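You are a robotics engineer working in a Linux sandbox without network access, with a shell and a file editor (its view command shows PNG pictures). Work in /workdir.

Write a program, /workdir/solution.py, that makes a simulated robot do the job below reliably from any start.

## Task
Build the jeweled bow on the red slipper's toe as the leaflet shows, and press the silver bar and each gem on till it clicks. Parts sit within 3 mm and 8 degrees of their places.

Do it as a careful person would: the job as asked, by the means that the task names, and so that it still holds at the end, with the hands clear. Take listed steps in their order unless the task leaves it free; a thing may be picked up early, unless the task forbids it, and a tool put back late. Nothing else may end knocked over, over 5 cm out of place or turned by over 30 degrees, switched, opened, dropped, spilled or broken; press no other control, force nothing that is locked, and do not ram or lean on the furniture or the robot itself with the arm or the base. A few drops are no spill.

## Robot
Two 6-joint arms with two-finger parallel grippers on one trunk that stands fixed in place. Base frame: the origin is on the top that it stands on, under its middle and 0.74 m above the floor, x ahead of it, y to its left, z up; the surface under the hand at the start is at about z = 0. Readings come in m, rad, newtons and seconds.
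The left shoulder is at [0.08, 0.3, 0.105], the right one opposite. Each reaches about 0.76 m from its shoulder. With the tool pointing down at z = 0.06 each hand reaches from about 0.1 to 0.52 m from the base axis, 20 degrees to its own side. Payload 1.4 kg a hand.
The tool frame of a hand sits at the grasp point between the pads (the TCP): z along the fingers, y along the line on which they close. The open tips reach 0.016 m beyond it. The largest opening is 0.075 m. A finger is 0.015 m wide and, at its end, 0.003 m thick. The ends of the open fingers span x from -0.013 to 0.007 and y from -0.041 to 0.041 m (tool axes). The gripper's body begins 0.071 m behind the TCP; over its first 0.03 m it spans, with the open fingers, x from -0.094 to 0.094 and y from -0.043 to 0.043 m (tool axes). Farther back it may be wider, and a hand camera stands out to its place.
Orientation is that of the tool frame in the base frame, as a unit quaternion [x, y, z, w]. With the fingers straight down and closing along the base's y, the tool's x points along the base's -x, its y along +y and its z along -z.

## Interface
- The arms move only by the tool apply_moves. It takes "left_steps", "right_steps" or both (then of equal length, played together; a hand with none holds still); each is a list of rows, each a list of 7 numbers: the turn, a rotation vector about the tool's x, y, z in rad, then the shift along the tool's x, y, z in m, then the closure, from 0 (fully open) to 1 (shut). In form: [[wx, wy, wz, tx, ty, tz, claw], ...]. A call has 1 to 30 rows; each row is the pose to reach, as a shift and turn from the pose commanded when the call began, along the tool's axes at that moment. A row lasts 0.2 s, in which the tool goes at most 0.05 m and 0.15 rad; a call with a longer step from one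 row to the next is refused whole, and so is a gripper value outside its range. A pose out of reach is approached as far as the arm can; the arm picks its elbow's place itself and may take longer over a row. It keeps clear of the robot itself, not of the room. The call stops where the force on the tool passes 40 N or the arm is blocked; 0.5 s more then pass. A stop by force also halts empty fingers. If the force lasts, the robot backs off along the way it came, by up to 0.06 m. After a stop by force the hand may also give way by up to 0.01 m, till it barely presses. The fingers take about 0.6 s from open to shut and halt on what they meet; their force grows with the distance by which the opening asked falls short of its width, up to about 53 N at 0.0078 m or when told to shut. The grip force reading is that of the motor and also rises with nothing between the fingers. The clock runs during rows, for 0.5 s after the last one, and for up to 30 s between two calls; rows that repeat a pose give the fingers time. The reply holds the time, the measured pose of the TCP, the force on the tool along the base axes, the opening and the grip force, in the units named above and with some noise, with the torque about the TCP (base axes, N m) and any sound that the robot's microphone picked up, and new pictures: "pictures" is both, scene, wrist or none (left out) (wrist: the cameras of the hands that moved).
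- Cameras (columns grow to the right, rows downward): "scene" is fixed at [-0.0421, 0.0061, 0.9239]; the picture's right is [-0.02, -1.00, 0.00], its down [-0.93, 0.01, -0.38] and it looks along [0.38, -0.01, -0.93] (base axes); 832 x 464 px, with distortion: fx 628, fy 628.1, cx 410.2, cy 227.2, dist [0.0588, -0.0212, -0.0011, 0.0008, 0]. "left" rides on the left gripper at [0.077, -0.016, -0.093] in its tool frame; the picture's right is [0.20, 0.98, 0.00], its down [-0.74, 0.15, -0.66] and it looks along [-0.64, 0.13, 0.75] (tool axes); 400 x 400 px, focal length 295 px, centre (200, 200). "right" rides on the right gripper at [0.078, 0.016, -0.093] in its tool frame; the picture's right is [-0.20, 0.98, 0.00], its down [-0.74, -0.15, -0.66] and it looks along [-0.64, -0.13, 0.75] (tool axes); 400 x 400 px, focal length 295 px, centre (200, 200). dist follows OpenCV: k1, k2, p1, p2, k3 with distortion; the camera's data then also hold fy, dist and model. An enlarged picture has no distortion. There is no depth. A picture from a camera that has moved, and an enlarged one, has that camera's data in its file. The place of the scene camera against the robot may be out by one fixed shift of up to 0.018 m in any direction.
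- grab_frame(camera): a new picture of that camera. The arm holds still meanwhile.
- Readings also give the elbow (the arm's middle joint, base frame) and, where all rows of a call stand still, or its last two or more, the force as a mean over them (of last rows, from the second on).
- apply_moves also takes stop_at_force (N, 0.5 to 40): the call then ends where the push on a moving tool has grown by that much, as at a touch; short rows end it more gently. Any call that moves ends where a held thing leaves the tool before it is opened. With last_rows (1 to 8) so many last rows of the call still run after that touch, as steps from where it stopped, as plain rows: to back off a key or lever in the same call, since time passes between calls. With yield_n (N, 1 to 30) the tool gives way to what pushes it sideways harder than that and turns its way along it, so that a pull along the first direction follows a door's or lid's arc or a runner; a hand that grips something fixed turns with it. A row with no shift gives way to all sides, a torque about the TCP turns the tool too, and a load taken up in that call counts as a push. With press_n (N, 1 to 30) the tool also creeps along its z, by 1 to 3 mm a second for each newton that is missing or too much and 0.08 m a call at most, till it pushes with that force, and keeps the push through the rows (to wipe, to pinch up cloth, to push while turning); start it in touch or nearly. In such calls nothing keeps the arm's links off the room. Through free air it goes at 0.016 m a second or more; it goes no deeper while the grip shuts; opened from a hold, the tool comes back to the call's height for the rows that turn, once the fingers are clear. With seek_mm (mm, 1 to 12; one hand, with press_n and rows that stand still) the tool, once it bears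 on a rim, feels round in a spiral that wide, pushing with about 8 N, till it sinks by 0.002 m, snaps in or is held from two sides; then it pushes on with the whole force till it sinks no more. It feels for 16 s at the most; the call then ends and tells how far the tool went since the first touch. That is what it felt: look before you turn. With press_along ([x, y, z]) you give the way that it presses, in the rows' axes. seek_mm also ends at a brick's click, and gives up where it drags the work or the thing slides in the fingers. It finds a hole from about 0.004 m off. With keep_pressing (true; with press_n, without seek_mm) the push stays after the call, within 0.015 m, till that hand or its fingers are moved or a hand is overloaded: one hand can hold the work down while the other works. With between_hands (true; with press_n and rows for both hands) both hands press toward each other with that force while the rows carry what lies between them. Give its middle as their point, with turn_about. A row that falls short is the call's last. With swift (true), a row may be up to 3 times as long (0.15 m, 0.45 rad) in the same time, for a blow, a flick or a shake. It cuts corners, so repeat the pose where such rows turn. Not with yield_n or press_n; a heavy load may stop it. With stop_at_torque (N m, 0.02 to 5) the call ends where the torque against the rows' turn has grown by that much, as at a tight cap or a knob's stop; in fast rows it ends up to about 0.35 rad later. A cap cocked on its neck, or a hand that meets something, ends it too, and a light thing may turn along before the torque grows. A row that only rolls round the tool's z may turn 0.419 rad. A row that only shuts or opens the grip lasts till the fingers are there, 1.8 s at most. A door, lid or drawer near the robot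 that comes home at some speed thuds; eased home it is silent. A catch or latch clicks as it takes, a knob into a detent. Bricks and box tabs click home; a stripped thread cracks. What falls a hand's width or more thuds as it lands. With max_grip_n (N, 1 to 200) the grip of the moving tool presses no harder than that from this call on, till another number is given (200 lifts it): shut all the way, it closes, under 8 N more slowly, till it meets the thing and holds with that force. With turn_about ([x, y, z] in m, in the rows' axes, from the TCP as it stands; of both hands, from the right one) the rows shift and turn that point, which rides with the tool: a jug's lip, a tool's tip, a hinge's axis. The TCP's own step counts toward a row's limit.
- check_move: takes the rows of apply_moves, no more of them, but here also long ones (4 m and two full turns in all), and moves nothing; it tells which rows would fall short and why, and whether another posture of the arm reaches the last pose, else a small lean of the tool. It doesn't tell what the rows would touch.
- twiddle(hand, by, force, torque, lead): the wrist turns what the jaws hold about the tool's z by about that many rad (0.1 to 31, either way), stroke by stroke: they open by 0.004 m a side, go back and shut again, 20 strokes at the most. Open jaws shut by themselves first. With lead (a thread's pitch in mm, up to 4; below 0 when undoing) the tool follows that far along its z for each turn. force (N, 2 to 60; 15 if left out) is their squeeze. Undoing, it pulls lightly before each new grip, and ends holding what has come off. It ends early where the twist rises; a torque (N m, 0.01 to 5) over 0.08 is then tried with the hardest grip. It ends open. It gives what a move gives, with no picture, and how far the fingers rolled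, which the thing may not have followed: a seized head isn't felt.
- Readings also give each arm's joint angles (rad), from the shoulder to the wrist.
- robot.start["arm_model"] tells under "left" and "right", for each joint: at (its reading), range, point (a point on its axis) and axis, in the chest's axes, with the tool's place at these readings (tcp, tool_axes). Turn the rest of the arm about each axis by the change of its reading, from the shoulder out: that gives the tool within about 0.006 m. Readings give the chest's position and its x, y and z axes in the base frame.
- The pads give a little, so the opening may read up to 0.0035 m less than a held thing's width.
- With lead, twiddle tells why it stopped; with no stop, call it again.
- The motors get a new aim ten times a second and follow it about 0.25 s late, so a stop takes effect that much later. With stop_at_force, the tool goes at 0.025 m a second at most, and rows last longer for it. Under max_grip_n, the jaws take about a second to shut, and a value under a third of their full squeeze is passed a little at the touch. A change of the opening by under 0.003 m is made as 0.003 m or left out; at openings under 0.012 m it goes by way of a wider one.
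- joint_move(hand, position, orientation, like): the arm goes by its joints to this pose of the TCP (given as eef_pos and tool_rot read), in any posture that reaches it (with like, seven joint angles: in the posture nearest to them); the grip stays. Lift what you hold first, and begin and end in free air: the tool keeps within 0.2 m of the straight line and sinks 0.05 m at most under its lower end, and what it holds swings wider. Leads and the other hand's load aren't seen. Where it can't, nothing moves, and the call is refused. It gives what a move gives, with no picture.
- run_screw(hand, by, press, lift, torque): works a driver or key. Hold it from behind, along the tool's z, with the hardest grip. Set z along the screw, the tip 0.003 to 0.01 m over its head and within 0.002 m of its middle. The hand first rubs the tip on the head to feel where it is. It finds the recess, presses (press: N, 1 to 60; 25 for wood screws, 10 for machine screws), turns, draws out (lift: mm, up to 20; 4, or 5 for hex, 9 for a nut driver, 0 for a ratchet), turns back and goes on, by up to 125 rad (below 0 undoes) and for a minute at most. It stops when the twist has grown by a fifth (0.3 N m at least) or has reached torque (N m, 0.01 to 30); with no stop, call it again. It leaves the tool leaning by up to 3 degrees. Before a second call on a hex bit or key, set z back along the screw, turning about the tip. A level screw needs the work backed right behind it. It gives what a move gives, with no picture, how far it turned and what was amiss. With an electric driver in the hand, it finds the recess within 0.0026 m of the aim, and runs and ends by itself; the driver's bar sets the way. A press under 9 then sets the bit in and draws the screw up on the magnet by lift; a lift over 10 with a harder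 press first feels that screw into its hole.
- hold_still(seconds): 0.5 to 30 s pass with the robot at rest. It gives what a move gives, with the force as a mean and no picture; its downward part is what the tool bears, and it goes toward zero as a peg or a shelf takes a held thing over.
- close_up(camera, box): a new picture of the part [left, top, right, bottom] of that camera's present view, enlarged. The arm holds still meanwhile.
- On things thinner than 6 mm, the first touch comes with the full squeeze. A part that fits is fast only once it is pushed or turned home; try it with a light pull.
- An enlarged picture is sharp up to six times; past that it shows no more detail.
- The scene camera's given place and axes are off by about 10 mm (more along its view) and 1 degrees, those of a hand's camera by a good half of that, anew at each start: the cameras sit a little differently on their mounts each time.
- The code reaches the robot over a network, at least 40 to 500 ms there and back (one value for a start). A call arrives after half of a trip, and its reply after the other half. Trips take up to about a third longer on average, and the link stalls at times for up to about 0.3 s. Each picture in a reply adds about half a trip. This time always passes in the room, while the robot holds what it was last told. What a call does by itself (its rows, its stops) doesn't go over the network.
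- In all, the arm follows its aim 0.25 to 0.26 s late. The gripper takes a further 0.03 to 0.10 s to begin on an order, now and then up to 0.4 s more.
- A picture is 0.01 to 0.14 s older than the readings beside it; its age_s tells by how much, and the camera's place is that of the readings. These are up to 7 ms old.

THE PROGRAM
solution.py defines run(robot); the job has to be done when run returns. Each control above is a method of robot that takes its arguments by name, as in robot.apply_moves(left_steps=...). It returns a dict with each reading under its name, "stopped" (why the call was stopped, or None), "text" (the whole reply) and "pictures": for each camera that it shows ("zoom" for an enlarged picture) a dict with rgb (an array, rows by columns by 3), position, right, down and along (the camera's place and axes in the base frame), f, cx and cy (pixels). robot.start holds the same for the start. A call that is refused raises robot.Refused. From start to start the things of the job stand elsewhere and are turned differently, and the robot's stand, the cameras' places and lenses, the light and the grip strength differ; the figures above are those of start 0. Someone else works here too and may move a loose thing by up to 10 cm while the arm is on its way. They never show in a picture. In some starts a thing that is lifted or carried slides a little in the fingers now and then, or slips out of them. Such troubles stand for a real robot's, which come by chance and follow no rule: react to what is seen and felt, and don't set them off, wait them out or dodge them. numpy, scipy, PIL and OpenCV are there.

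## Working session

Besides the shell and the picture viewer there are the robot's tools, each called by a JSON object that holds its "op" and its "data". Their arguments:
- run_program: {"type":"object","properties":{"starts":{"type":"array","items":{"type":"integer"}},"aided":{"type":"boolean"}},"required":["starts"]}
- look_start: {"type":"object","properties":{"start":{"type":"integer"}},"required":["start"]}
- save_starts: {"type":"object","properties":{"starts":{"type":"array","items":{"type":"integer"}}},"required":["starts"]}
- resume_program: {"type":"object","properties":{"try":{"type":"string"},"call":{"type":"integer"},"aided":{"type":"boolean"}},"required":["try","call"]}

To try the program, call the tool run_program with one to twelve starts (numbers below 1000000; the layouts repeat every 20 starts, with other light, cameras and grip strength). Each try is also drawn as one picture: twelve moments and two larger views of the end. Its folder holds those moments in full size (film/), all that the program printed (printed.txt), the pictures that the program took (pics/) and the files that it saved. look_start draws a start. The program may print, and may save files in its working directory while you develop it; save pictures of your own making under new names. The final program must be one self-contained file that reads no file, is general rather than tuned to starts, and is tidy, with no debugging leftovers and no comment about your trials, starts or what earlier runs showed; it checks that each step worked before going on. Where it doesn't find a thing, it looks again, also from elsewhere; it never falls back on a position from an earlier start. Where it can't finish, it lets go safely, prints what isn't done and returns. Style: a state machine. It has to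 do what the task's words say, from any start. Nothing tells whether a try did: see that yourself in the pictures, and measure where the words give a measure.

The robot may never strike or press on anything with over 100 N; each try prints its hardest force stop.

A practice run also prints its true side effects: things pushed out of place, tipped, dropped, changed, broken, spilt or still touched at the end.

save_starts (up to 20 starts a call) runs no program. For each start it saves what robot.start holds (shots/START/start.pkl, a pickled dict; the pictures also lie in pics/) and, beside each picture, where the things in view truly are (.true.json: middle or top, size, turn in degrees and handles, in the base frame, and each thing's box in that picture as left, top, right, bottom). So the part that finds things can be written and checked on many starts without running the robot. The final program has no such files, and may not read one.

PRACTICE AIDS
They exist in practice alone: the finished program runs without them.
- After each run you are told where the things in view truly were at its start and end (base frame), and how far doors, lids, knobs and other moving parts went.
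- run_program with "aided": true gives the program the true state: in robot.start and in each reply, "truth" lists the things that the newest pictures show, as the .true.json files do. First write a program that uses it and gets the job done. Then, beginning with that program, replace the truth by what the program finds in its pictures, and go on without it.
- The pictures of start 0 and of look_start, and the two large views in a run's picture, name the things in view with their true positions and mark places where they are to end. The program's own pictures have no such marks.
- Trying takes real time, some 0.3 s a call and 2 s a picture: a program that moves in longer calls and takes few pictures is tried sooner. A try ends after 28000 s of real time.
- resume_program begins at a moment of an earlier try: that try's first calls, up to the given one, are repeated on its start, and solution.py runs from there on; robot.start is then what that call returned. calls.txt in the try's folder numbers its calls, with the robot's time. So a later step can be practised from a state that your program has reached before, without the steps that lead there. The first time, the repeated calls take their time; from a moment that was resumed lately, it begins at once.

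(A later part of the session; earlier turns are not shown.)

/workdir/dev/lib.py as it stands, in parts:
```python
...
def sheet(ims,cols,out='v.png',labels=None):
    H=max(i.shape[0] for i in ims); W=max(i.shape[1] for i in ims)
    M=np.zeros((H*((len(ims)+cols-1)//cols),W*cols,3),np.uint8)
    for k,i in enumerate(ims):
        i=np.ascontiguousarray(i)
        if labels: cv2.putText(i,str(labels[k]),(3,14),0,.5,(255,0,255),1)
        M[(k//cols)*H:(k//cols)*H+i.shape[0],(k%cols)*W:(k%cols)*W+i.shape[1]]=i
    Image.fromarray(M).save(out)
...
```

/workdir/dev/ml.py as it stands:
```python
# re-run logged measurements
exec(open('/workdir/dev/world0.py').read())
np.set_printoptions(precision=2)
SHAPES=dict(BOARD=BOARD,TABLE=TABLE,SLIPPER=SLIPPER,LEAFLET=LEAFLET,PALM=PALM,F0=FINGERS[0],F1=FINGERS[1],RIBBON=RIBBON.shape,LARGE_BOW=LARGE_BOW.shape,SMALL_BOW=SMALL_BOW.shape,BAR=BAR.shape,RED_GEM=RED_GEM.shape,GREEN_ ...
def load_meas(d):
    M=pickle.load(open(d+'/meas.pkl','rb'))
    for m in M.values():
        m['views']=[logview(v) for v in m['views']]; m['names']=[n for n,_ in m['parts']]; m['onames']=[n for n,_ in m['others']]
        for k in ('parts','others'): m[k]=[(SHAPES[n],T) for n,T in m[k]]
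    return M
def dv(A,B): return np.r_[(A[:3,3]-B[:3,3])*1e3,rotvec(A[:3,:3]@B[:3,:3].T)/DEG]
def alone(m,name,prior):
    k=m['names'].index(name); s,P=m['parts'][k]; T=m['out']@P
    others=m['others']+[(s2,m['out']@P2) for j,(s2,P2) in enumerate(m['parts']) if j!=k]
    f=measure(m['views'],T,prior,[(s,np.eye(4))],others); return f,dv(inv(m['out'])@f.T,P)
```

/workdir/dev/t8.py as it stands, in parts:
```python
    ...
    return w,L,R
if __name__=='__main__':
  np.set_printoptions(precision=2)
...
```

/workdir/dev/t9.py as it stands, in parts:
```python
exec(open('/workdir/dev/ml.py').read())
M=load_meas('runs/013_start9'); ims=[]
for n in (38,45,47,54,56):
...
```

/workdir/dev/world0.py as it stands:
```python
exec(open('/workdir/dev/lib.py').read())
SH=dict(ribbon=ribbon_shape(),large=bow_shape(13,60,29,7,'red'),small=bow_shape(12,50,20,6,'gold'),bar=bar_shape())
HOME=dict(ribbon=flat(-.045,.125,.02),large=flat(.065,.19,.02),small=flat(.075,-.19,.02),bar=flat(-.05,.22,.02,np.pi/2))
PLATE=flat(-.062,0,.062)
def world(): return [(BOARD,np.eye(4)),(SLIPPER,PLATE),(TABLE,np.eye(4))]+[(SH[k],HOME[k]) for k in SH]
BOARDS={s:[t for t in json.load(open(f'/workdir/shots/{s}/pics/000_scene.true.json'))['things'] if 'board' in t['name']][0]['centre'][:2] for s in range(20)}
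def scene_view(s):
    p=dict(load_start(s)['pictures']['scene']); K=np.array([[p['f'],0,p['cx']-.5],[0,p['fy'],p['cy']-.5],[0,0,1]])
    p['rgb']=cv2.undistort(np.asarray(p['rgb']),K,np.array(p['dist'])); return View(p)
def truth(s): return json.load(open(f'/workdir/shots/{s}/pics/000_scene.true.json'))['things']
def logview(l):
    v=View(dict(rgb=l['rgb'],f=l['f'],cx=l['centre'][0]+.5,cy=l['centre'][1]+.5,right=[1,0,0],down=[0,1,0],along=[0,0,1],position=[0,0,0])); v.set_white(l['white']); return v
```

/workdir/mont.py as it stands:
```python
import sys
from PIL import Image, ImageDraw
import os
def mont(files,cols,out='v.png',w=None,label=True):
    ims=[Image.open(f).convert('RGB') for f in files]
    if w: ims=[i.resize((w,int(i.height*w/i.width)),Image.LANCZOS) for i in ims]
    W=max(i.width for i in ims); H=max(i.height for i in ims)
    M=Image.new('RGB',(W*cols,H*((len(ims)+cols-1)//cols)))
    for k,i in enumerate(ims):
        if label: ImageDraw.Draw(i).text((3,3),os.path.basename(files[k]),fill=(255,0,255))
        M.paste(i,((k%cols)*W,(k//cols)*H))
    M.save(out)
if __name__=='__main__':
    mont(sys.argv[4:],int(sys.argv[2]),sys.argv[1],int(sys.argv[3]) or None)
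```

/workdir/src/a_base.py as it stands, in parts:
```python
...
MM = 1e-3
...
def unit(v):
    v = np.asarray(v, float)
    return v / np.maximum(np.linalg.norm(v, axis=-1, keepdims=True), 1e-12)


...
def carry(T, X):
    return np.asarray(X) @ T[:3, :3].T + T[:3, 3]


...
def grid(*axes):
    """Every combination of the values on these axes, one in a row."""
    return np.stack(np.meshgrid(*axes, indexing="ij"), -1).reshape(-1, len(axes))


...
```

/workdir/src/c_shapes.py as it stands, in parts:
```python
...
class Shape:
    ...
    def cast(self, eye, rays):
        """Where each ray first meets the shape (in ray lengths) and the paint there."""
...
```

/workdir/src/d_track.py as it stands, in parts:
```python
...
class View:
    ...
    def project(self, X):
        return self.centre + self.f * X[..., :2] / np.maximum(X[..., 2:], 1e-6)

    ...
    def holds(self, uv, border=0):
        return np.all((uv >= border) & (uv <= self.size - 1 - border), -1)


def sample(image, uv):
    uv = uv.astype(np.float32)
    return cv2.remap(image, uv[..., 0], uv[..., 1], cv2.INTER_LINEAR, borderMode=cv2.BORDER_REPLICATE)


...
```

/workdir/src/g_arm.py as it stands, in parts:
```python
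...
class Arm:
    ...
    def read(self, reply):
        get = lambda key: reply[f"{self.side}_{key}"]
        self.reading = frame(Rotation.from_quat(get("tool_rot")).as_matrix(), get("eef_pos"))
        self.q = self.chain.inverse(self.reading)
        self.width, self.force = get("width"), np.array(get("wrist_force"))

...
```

View /workdir/runs/015_start9/film.png

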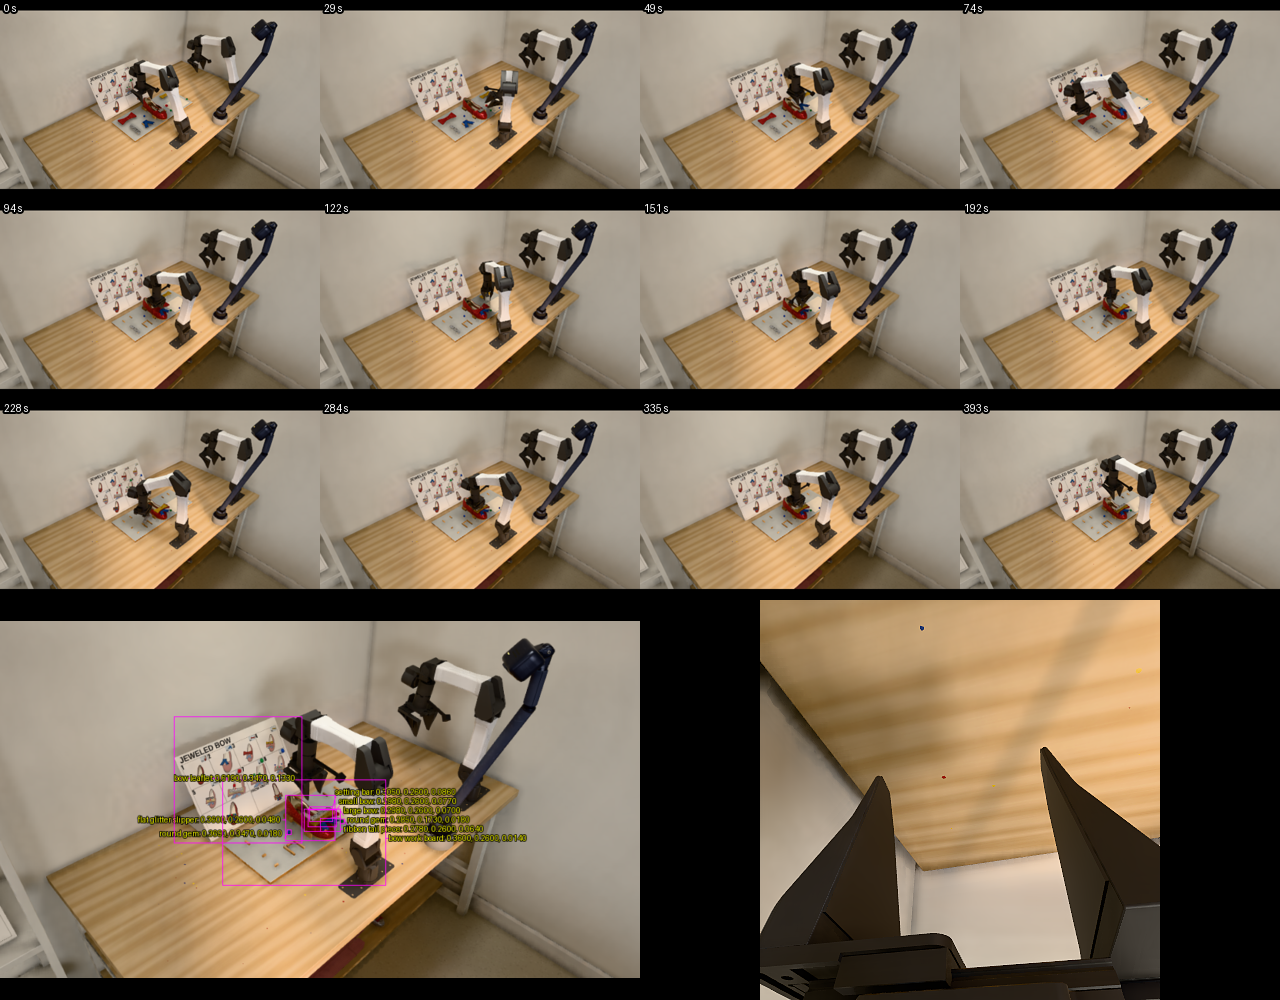

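```bash
cd /workdir && R=runs/015_start9 && python3 mont.py /tmp/m.png 4 480 $R/o004*.jpg $R/o012*.jpg $R/o017*.jpg $R/o028*.jpg $R/o039*.jpg $R/o045*.jpg $R/o047*.jpg $R/o051*.jpg $R/o052*.jpg $R/o054*.jpg $R/o057*.jpg $R/o062*.jpg; python3 - <<'E'
import pickle,numpy as np
L=pickle.load(open('/workdir/runs/015_start9/log.pkl','rb'))
last={}
for e in L:
    for t in e['reply'].get('truth') or []:
        if 'gem' in t['name'] or 'leaf' in t['name'] or 'board' in t['name']: continue
        v=(tuple(t['centre']),t['yaw'],t.get('tilt'))
        if last.get(t['name'])!=v: print(e['n'],t['name'],v); last[t['name']]=v
E
```

```text
1 ribbon tail piece ((0.295, 0.385, 0.023), -90.0, 0)
1 large bow ((0.425, 0.45, 0.024), -90.0, 0)
1 small bow ((0.435, 0.07, 0.023), -90.0, 0)
1 setting bar ((0.31, 0.48, 0.024), 0.0, 0)
1 flat glitter slipper ((0.36, 0.26, 0.048), -90.0, 0)
16 ribbon tail piece ((0.294, 0.385, 0.047), -90.0, 1)
17 ribbon tail piece ((0.277, 0.263, 0.109), -91.0, 0)
18 ribbon tail piece ((0.278, 0.261, 0.094), -90.0, 0)
20 ribbon tail piece ((0.277, 0.26, 0.091), -90.0, 1)
21 ribbon tail piece ((0.278, 0.259, 0.08), -90.0, 1)
22 ribbon tail piece ((0.278, 0.259, 0.065), -90.0, 1)
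23 ribbon tail piece ((0.278, 0.259, 0.063), -90.0, 10)
30 large bow ((0.426, 0.45, 0.024), -90.0, 0)
31 large bow ((0.425, 0.45, 0.046), -90.0, 1)
32 large bow ((0.303, 0.261, 0.11), -90.0, 0)
33 large bow ((0.298, 0.261, 0.094), -90.0, 0)
35 large bow ((0.298, 0.261, 0.09), -90.0, 0)
36 large bow ((0.301, 0.26, 0.087), -90.0, 1)
37 large bow ((0.301, 0.26, 0.096), -90.0, 1)
38 large bow ((0.299, 0.26, 0.095), -90.0, 0)
40 large bow ((0.298, 0.261, 0.091), -90.0, 1)
41 ribbon tail piece ((0.278, 0.26, 0.063), -90.0, 10)
41 large bow ((0.298, 0.26, 0.081), -90.0, 1)
42 ribbon tail piece ((0.278, 0.26, 0.064), -90.0, 1)
42 large bow ((0.298, 0.26, 0.071), -90.0, 1)
44 ribbon tail piece ((0.278, 0.26, 0.065), -90.0, 0)
44 large bow ((0.298, 0.26, 0.071), -90.0, 0)
51 small bow ((0.437, 0.07, 0.023), -91.0, 0)
52 small bow ((0.435, 0.071, 0.047), -91.0, 1)
53 small bow ((0.294, 0.262, 0.108), -90.0, 1)
54 small bow ((0.299, 0.26, 0.094), -90.0, 0)
56 small bow ((0.298, 0.261, 0.089), -90.0, 0)
57 small bow ((0.3, 0.261, 0.087), -90.0, 1)
58 small bow ((0.3, 0.261, 0.096), -90.0, 0)
59 small bow ((0.297, 0.261, 0.093), -90.0, 0)
61 small bow ((0.299, 0.261, 0.09), -90.0, 0)
63 small bow ((0.298, 0.26, 0.09), -90.0, 0)
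64 small bow ((0.298, 0.261, 0.081), -90.0, 0)
65 small bow ((0.298, 0.261, 0.077), -90.0, 0)
66 ribbon tail piece ((0.278, 0.26, 0.064), -90.0, 0)
66 large bow ((0.298, 0.26, 0.07), -90.0, 0)
74 setting bar ((0.308, 0.479, 0.045), 0.0, 1)
75 setting bar ((0.336, 0.359, 0.022), -67.0, 13)
93 setting bar ((0.336, 0.36, 0.022), -67.0, 13)
94 setting bar ((0.332, 0.358, 0.04), -67.0, 14)
95 setting bar ((0.303, 0.264, 0.108), -89.0, 14)
96 setting bar ((0.297, 0.262, 0.093), -90.0, 14)
97 setting bar ((0.298, 0.262, 0.093), -90.0, 14)
98 setting bar ((0.298, 0.261, 0.09), -90.0, 10)
99 setting bar ((0.302, 0.261, 0.088), -90.0, 10)
100 setting bar ((0.302, 0.261, 0.087), -90.0, 10)
101 setting bar ((0.301, 0.261, 0.087), -90.0, 9)
105 setting bar ((0.301, 0.261, 0.097), -90.0, 9)
106 setting bar ((0.299, 0.261, 0.095), -90.0, 10)
108 setting bar ((0.297, 0.262, 0.09), -89.0, 10)
109 setting bar ((0.298, 0.261, 0.091), -90.0, 10)
110 setting bar ((0.302, 0.261, 0.087), -89.0, 8)
111 setting bar ((0.302, 0.261, 0.087), -89.0, 9)
112 setting bar ((0.302, 0.261, 0.087), -89.0, 8)
113 setting bar ((0.302, 0.261, 0.087), -89.0, 9)
114 setting bar ((0.302, 0.261, 0.087), -89.0, 8)
116 setting bar ((0.302, 0.261, 0.087), -89.0, 17)
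123 setting bar ((0.303, 0.26, 0.087), -90.0, 17)
125 ribbon tail piece ((0.278, 0.26, 0.065), -90.0, 0)
125 large bow ((0.298, 0.26, 0.07), -90.0, 1)
125 small bow ((0.298, 0.261, 0.077), -90.0, 1)
125 setting bar ((0.303, 0.26, 0.087), -90.0, 18)
126 small bow ((0.298, 0.26, 0.077), -89.0, 1)
127 ribbon tail piece ((0.278, 0.26, 0.065), -90.0, 1)
128 ribbon tail piece ((0.278, 0.26, 0.064), -90.0, 0)
128 large bow ((0.298, 0.26, 0.071), -90.0, 1)
128 setting bar ((0.303, 0.26, 0.087), -90.0, 17)
129 large bow ((0.298, 0.26, 0.07), -90.0, 0)
129 small bow ((0.297, 0.26, 0.077), -89.0, 0)
129 setting bar ((0.302, 0.26, 0.087), -90.0, 17)
141 setting bar ((0.302, 0.26, 0.113), -90.0, 18)
142 setting bar ((0.303, 0.26, 0.113), -90.0, 17)
143 setting bar ((0.302, 0.26, 0.098), -90.0, 17)
146 setting bar ((0.301, 0.26, 0.118), -90.0, 18)
147 setting bar ((0.303, 0.26, 0.118), -90.0, 17)
149 small bow ((0.297, 0.26, 0.077), -90.0, 0)
149 setting bar ((0.304, 0.26, 0.087), -90.0, 17)
150 setting bar ((0.304, 0.26, 0.087), -90.0, 16)
160 setting bar ((0.303, 0.26, 0.112), -90.0, 17)
161 setting bar ((0.303, 0.26, 0.113), -90.0, 16)
162 setting bar ((0.302, 0.262, 0.098), -90.0, 16)
165 setting bar ((0.301, 0.262, 0.119), -90.0, 17)
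166 setting bar ((0.304, 0.26, 0.118), -90.0, 16)
168 ribbon tail piece ((0.278, 0.26, 0.064), -89.0, 0)
168 small bow ((0.298, 0.26, 0.077), -90.0, 0)
168 setting bar ((0.305, 0.26, 0.086), -90.0, 15)
```

View /tmp/m.png

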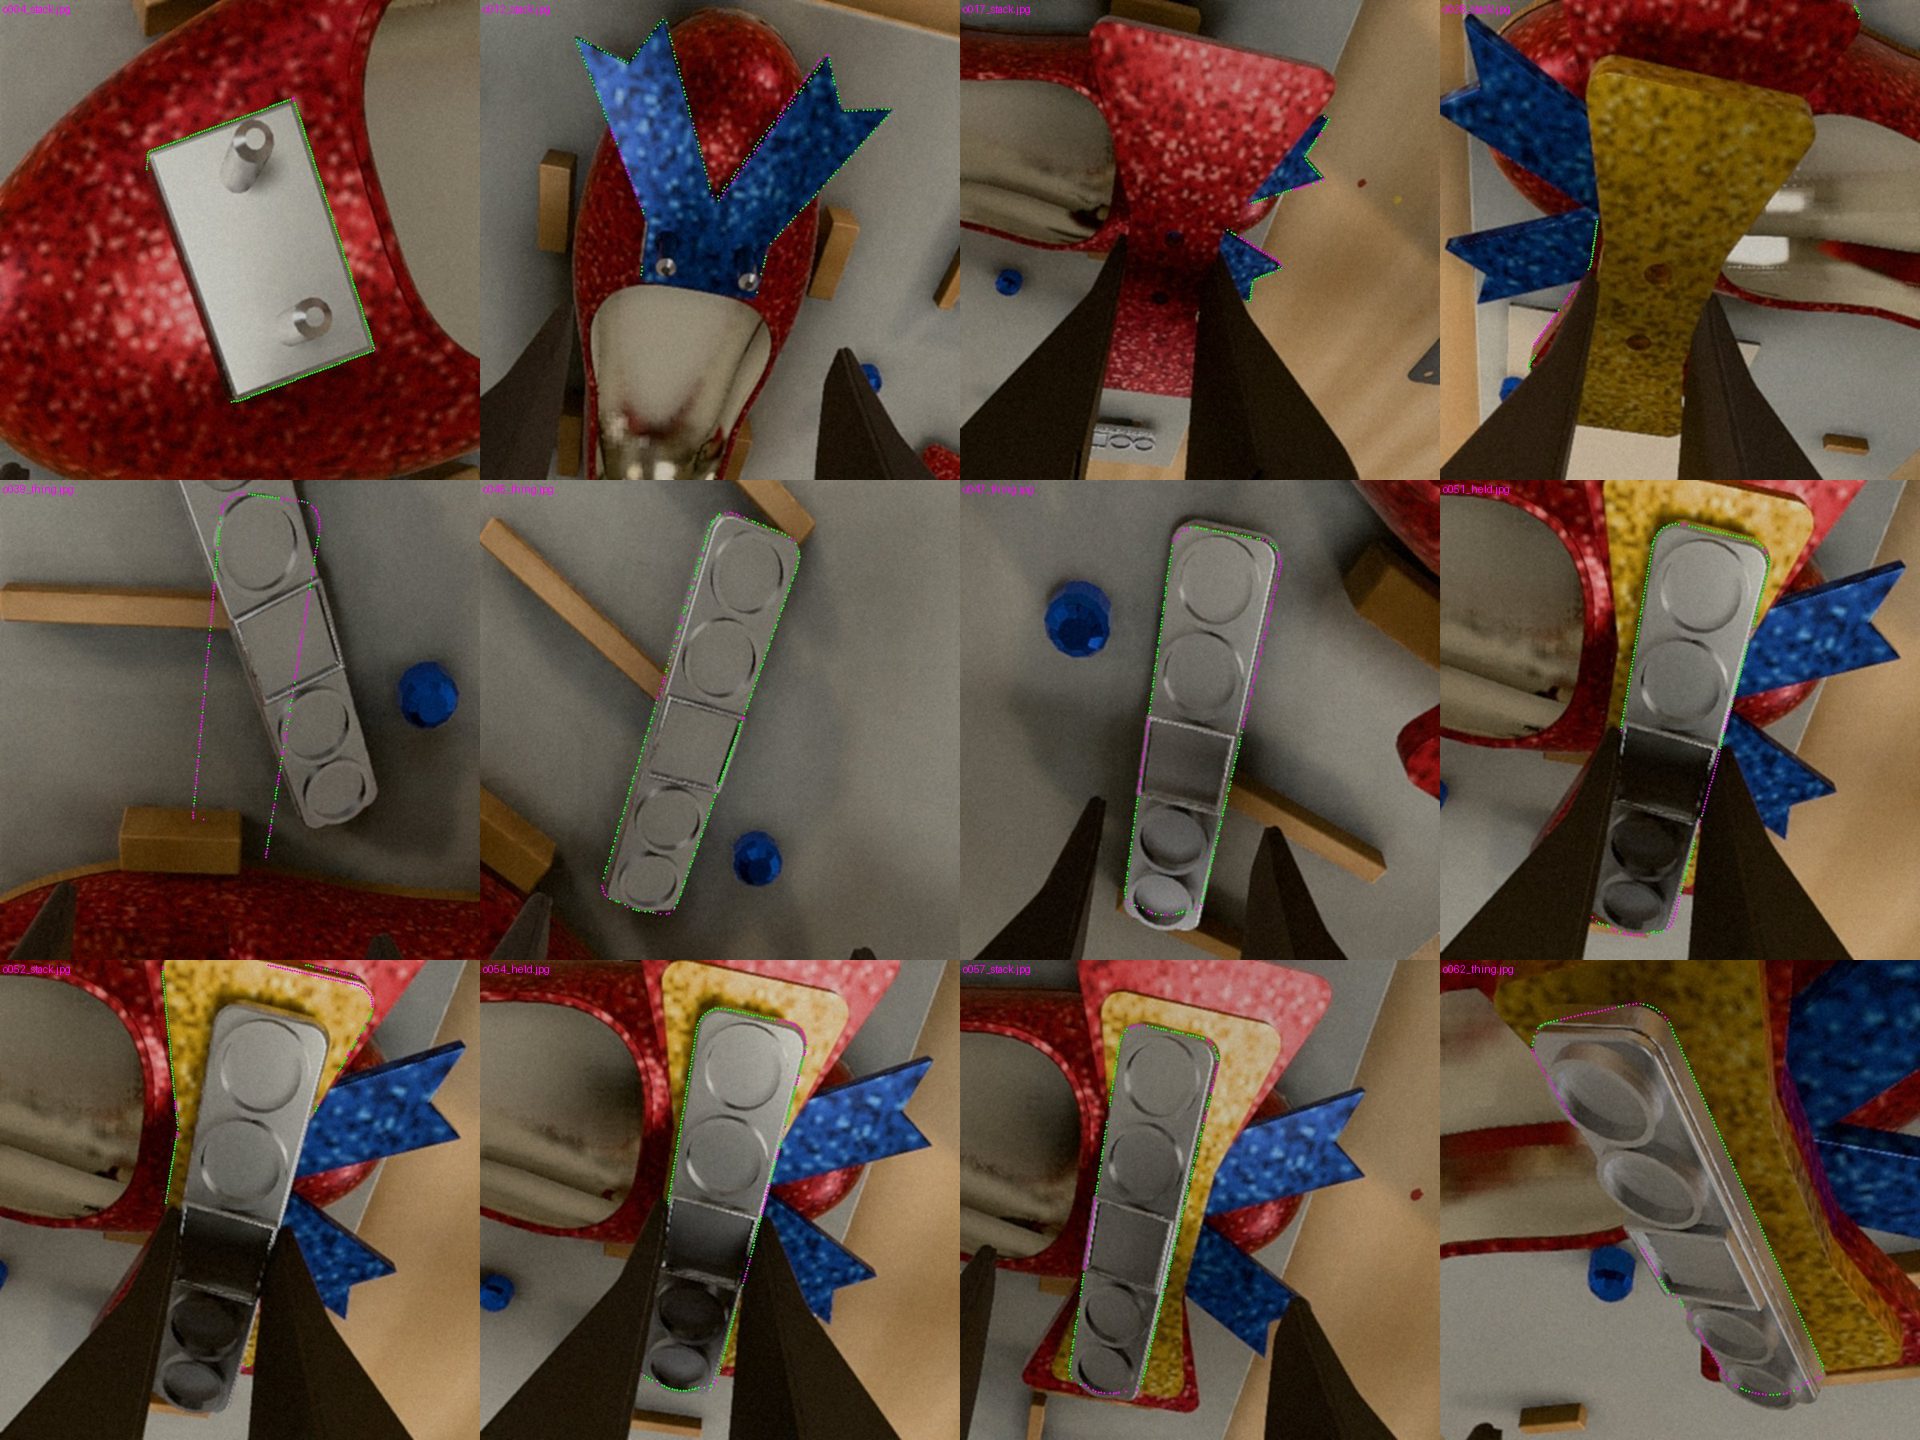

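```bash
cd /workdir
cat > dev/ortho.py <<'E'
exec(open('/workdir/dev/ml.py').read())
def ortho(view,T,x0,x1,y0,y1,z,px=.25):
    xs,ys=np.arange(x1,x0,-px),np.arange(y1,y0,-px)
    uv=view.project(carry(T,grid(xs*MM,ys*MM,[z*MM]))).reshape(len(xs),len(ys),2)
    im=np.ascontiguousarray(np.clip(sample(view.rgb,uv)*view.holds(uv)[...,None]*1.3,0,255).astype(np.uint8))
    for x in range(int(np.ceil(x0/10))*10,x1,10):
        r=int((x1-x)/px); im[r,::6]=(0,255,255); cv2.putText(im,str(x),(0,r),0,.4,(255,255,0))
    for y in range(int(np.ceil(y0/10))*10,y1,10):
        c=int((y1-y)/px); im[::6,min(c,im.shape[1]-1)]=(0,255,255); cv2.putText(im,str(y),(c,12),0,.35,(255,255,0))
    return im
if __name__=='__main__':
    ims=[]
    Ms=[load_meas('runs/015_start9'),load_meas('runs/013_start9')]
    for box,after in (((-100,-10,80,170),(13,12)),((30,100,135,245),(24,21)),((40,110,-240,-140),(36,30)),((-105,5,190,250),(38,39))):
        c=[]
        for M,a in zip(Ms,after):
            for n,m in M.items():
                if m['tag']=='look' and n>=a:
                    v=m['views'][0]; T=m['out']; X=carry(T,grid(np.array(box[:2])*MM,np.array(box[2:])*MM,[.02]))
                    sc=[(s,T@P) for s,P in m['parts']]+m['others']
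                    G=carry(T,grid(np.linspace(*box[:2],6)*MM,np.linspace(*box[2:],6)*MM,[.021]))
                    vis=(cast(sc,unit(G))[0]>np.linalg.norm(G,axis=1))&v.holds(v.project(G))&(G[:,2]>0)
                    c.append((-vis.mean()*4+np.linalg.norm(X.mean(0))*10,n,v,T))
        c.sort(key=lambda x:x[0]); print([(round(x[0],1),x[1]) for x in c[:3]])
        ims+=[ortho(v,T,*box,20) for _,_,v,T in c[:2]]
    sheet(ims,4)
E
python3 dev/ortho.py
```

```text
[(np.float64(-1.3), 46), (np.float64(-0.9), 41), (np.float64(-0.8), 30)]Traceback (most recent call last):
  File "/workdir/dev/ortho.py", line 25, in <module>
    ims+=[ortho(v,T,*box,20) for _,_,v,T in c[:2]]
          ~~~~~^^^^^^^^^^^^^
  File "/workdir/dev/ortho.py", line 7, in ortho
    r=int((x1-x)/px); im[r,::6]=(0,255,255); cv2.putText(im,str(x),(0,r),0,.4,(255,255,0))
                      ~~^^^^^^^
IndexError: index 360 is out of bounds for axis 0 with size 360
```

View /workdir/v.png

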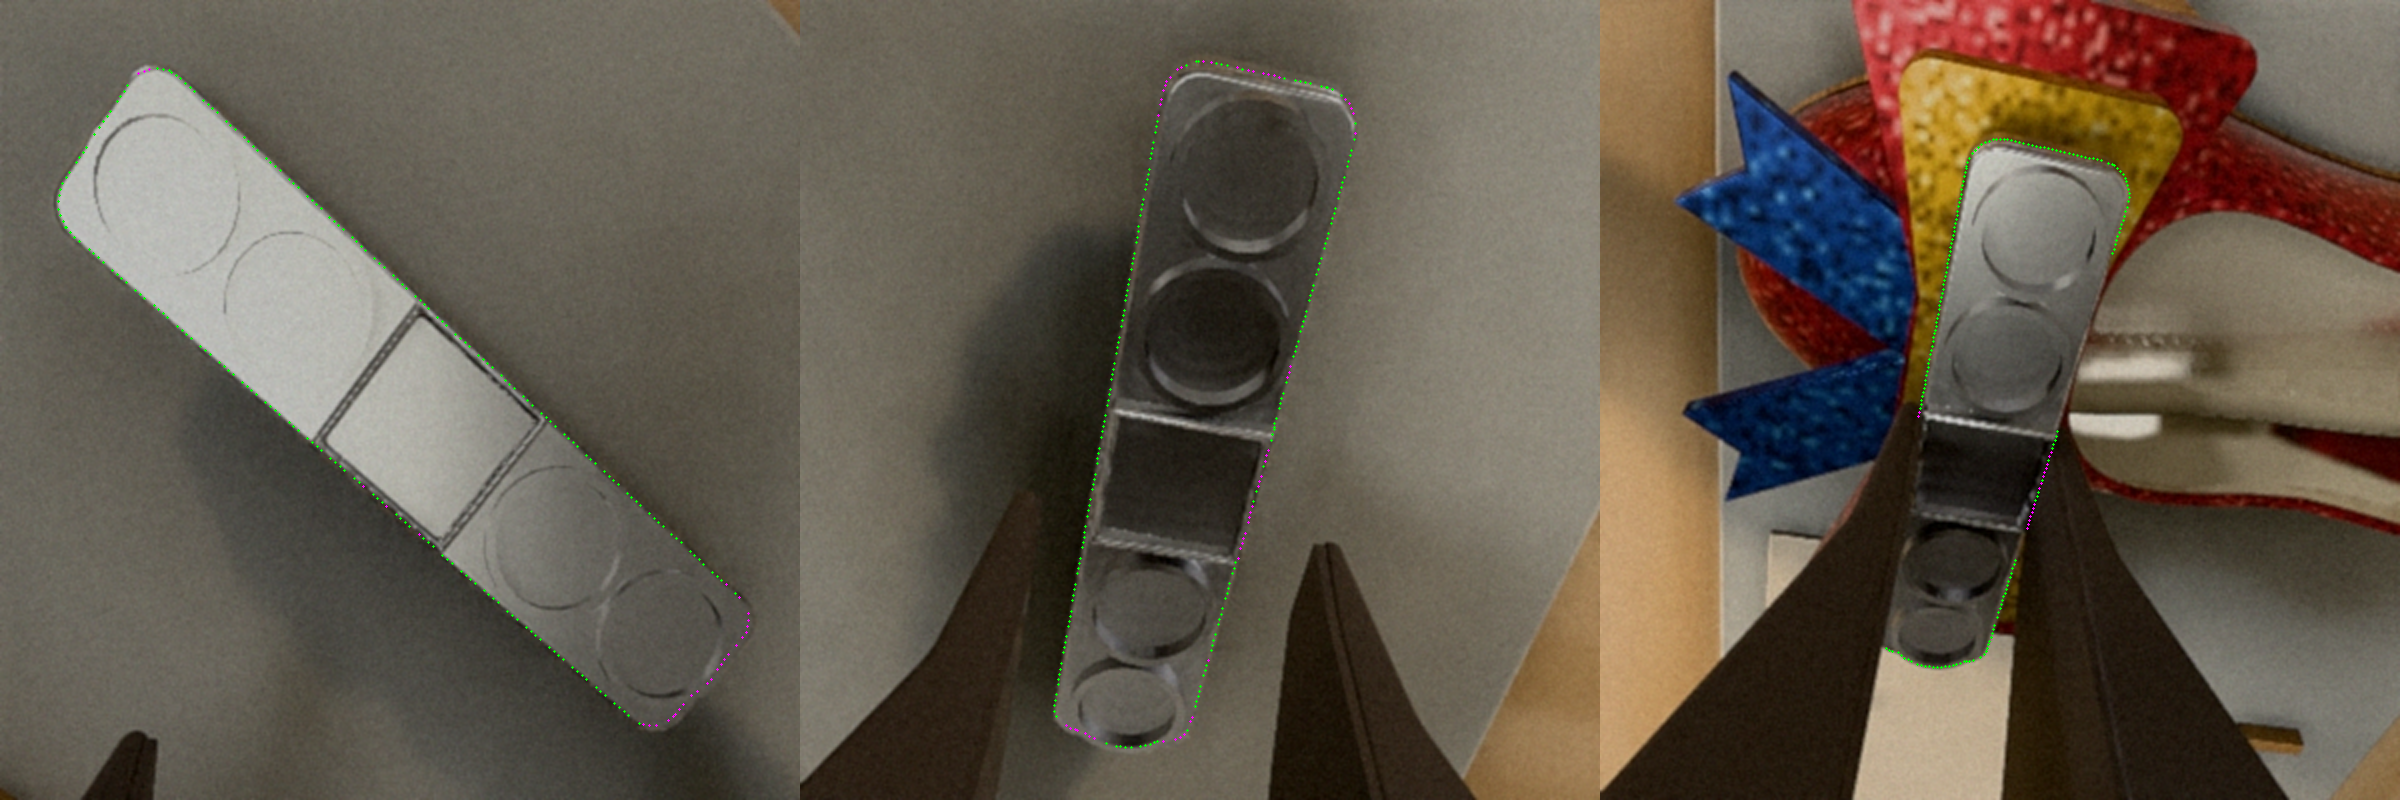

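```bash
cd /workdir && sed -i 's/r=int((x1-x)\/px);/r=min(int((x1-x)\/px),im.shape[0]-1);/' dev/ortho.py && python3 dev/ortho.py
```

```text
[(np.float64(-1.3), 46), (np.float64(-0.9), 41), (np.float64(-0.8), 30)]
[(np.float64(-0.3), 30), (np.float64(-0.2), 70), (np.float64(-0.2), 81)]
[(np.float64(-0.5), 60), (np.float64(-0.3), 39), (np.float64(-0.3), 41)]
[(np.float64(0.2), 41), (np.float64(0.3), 46), (np.float64(0.4), 61)]
```

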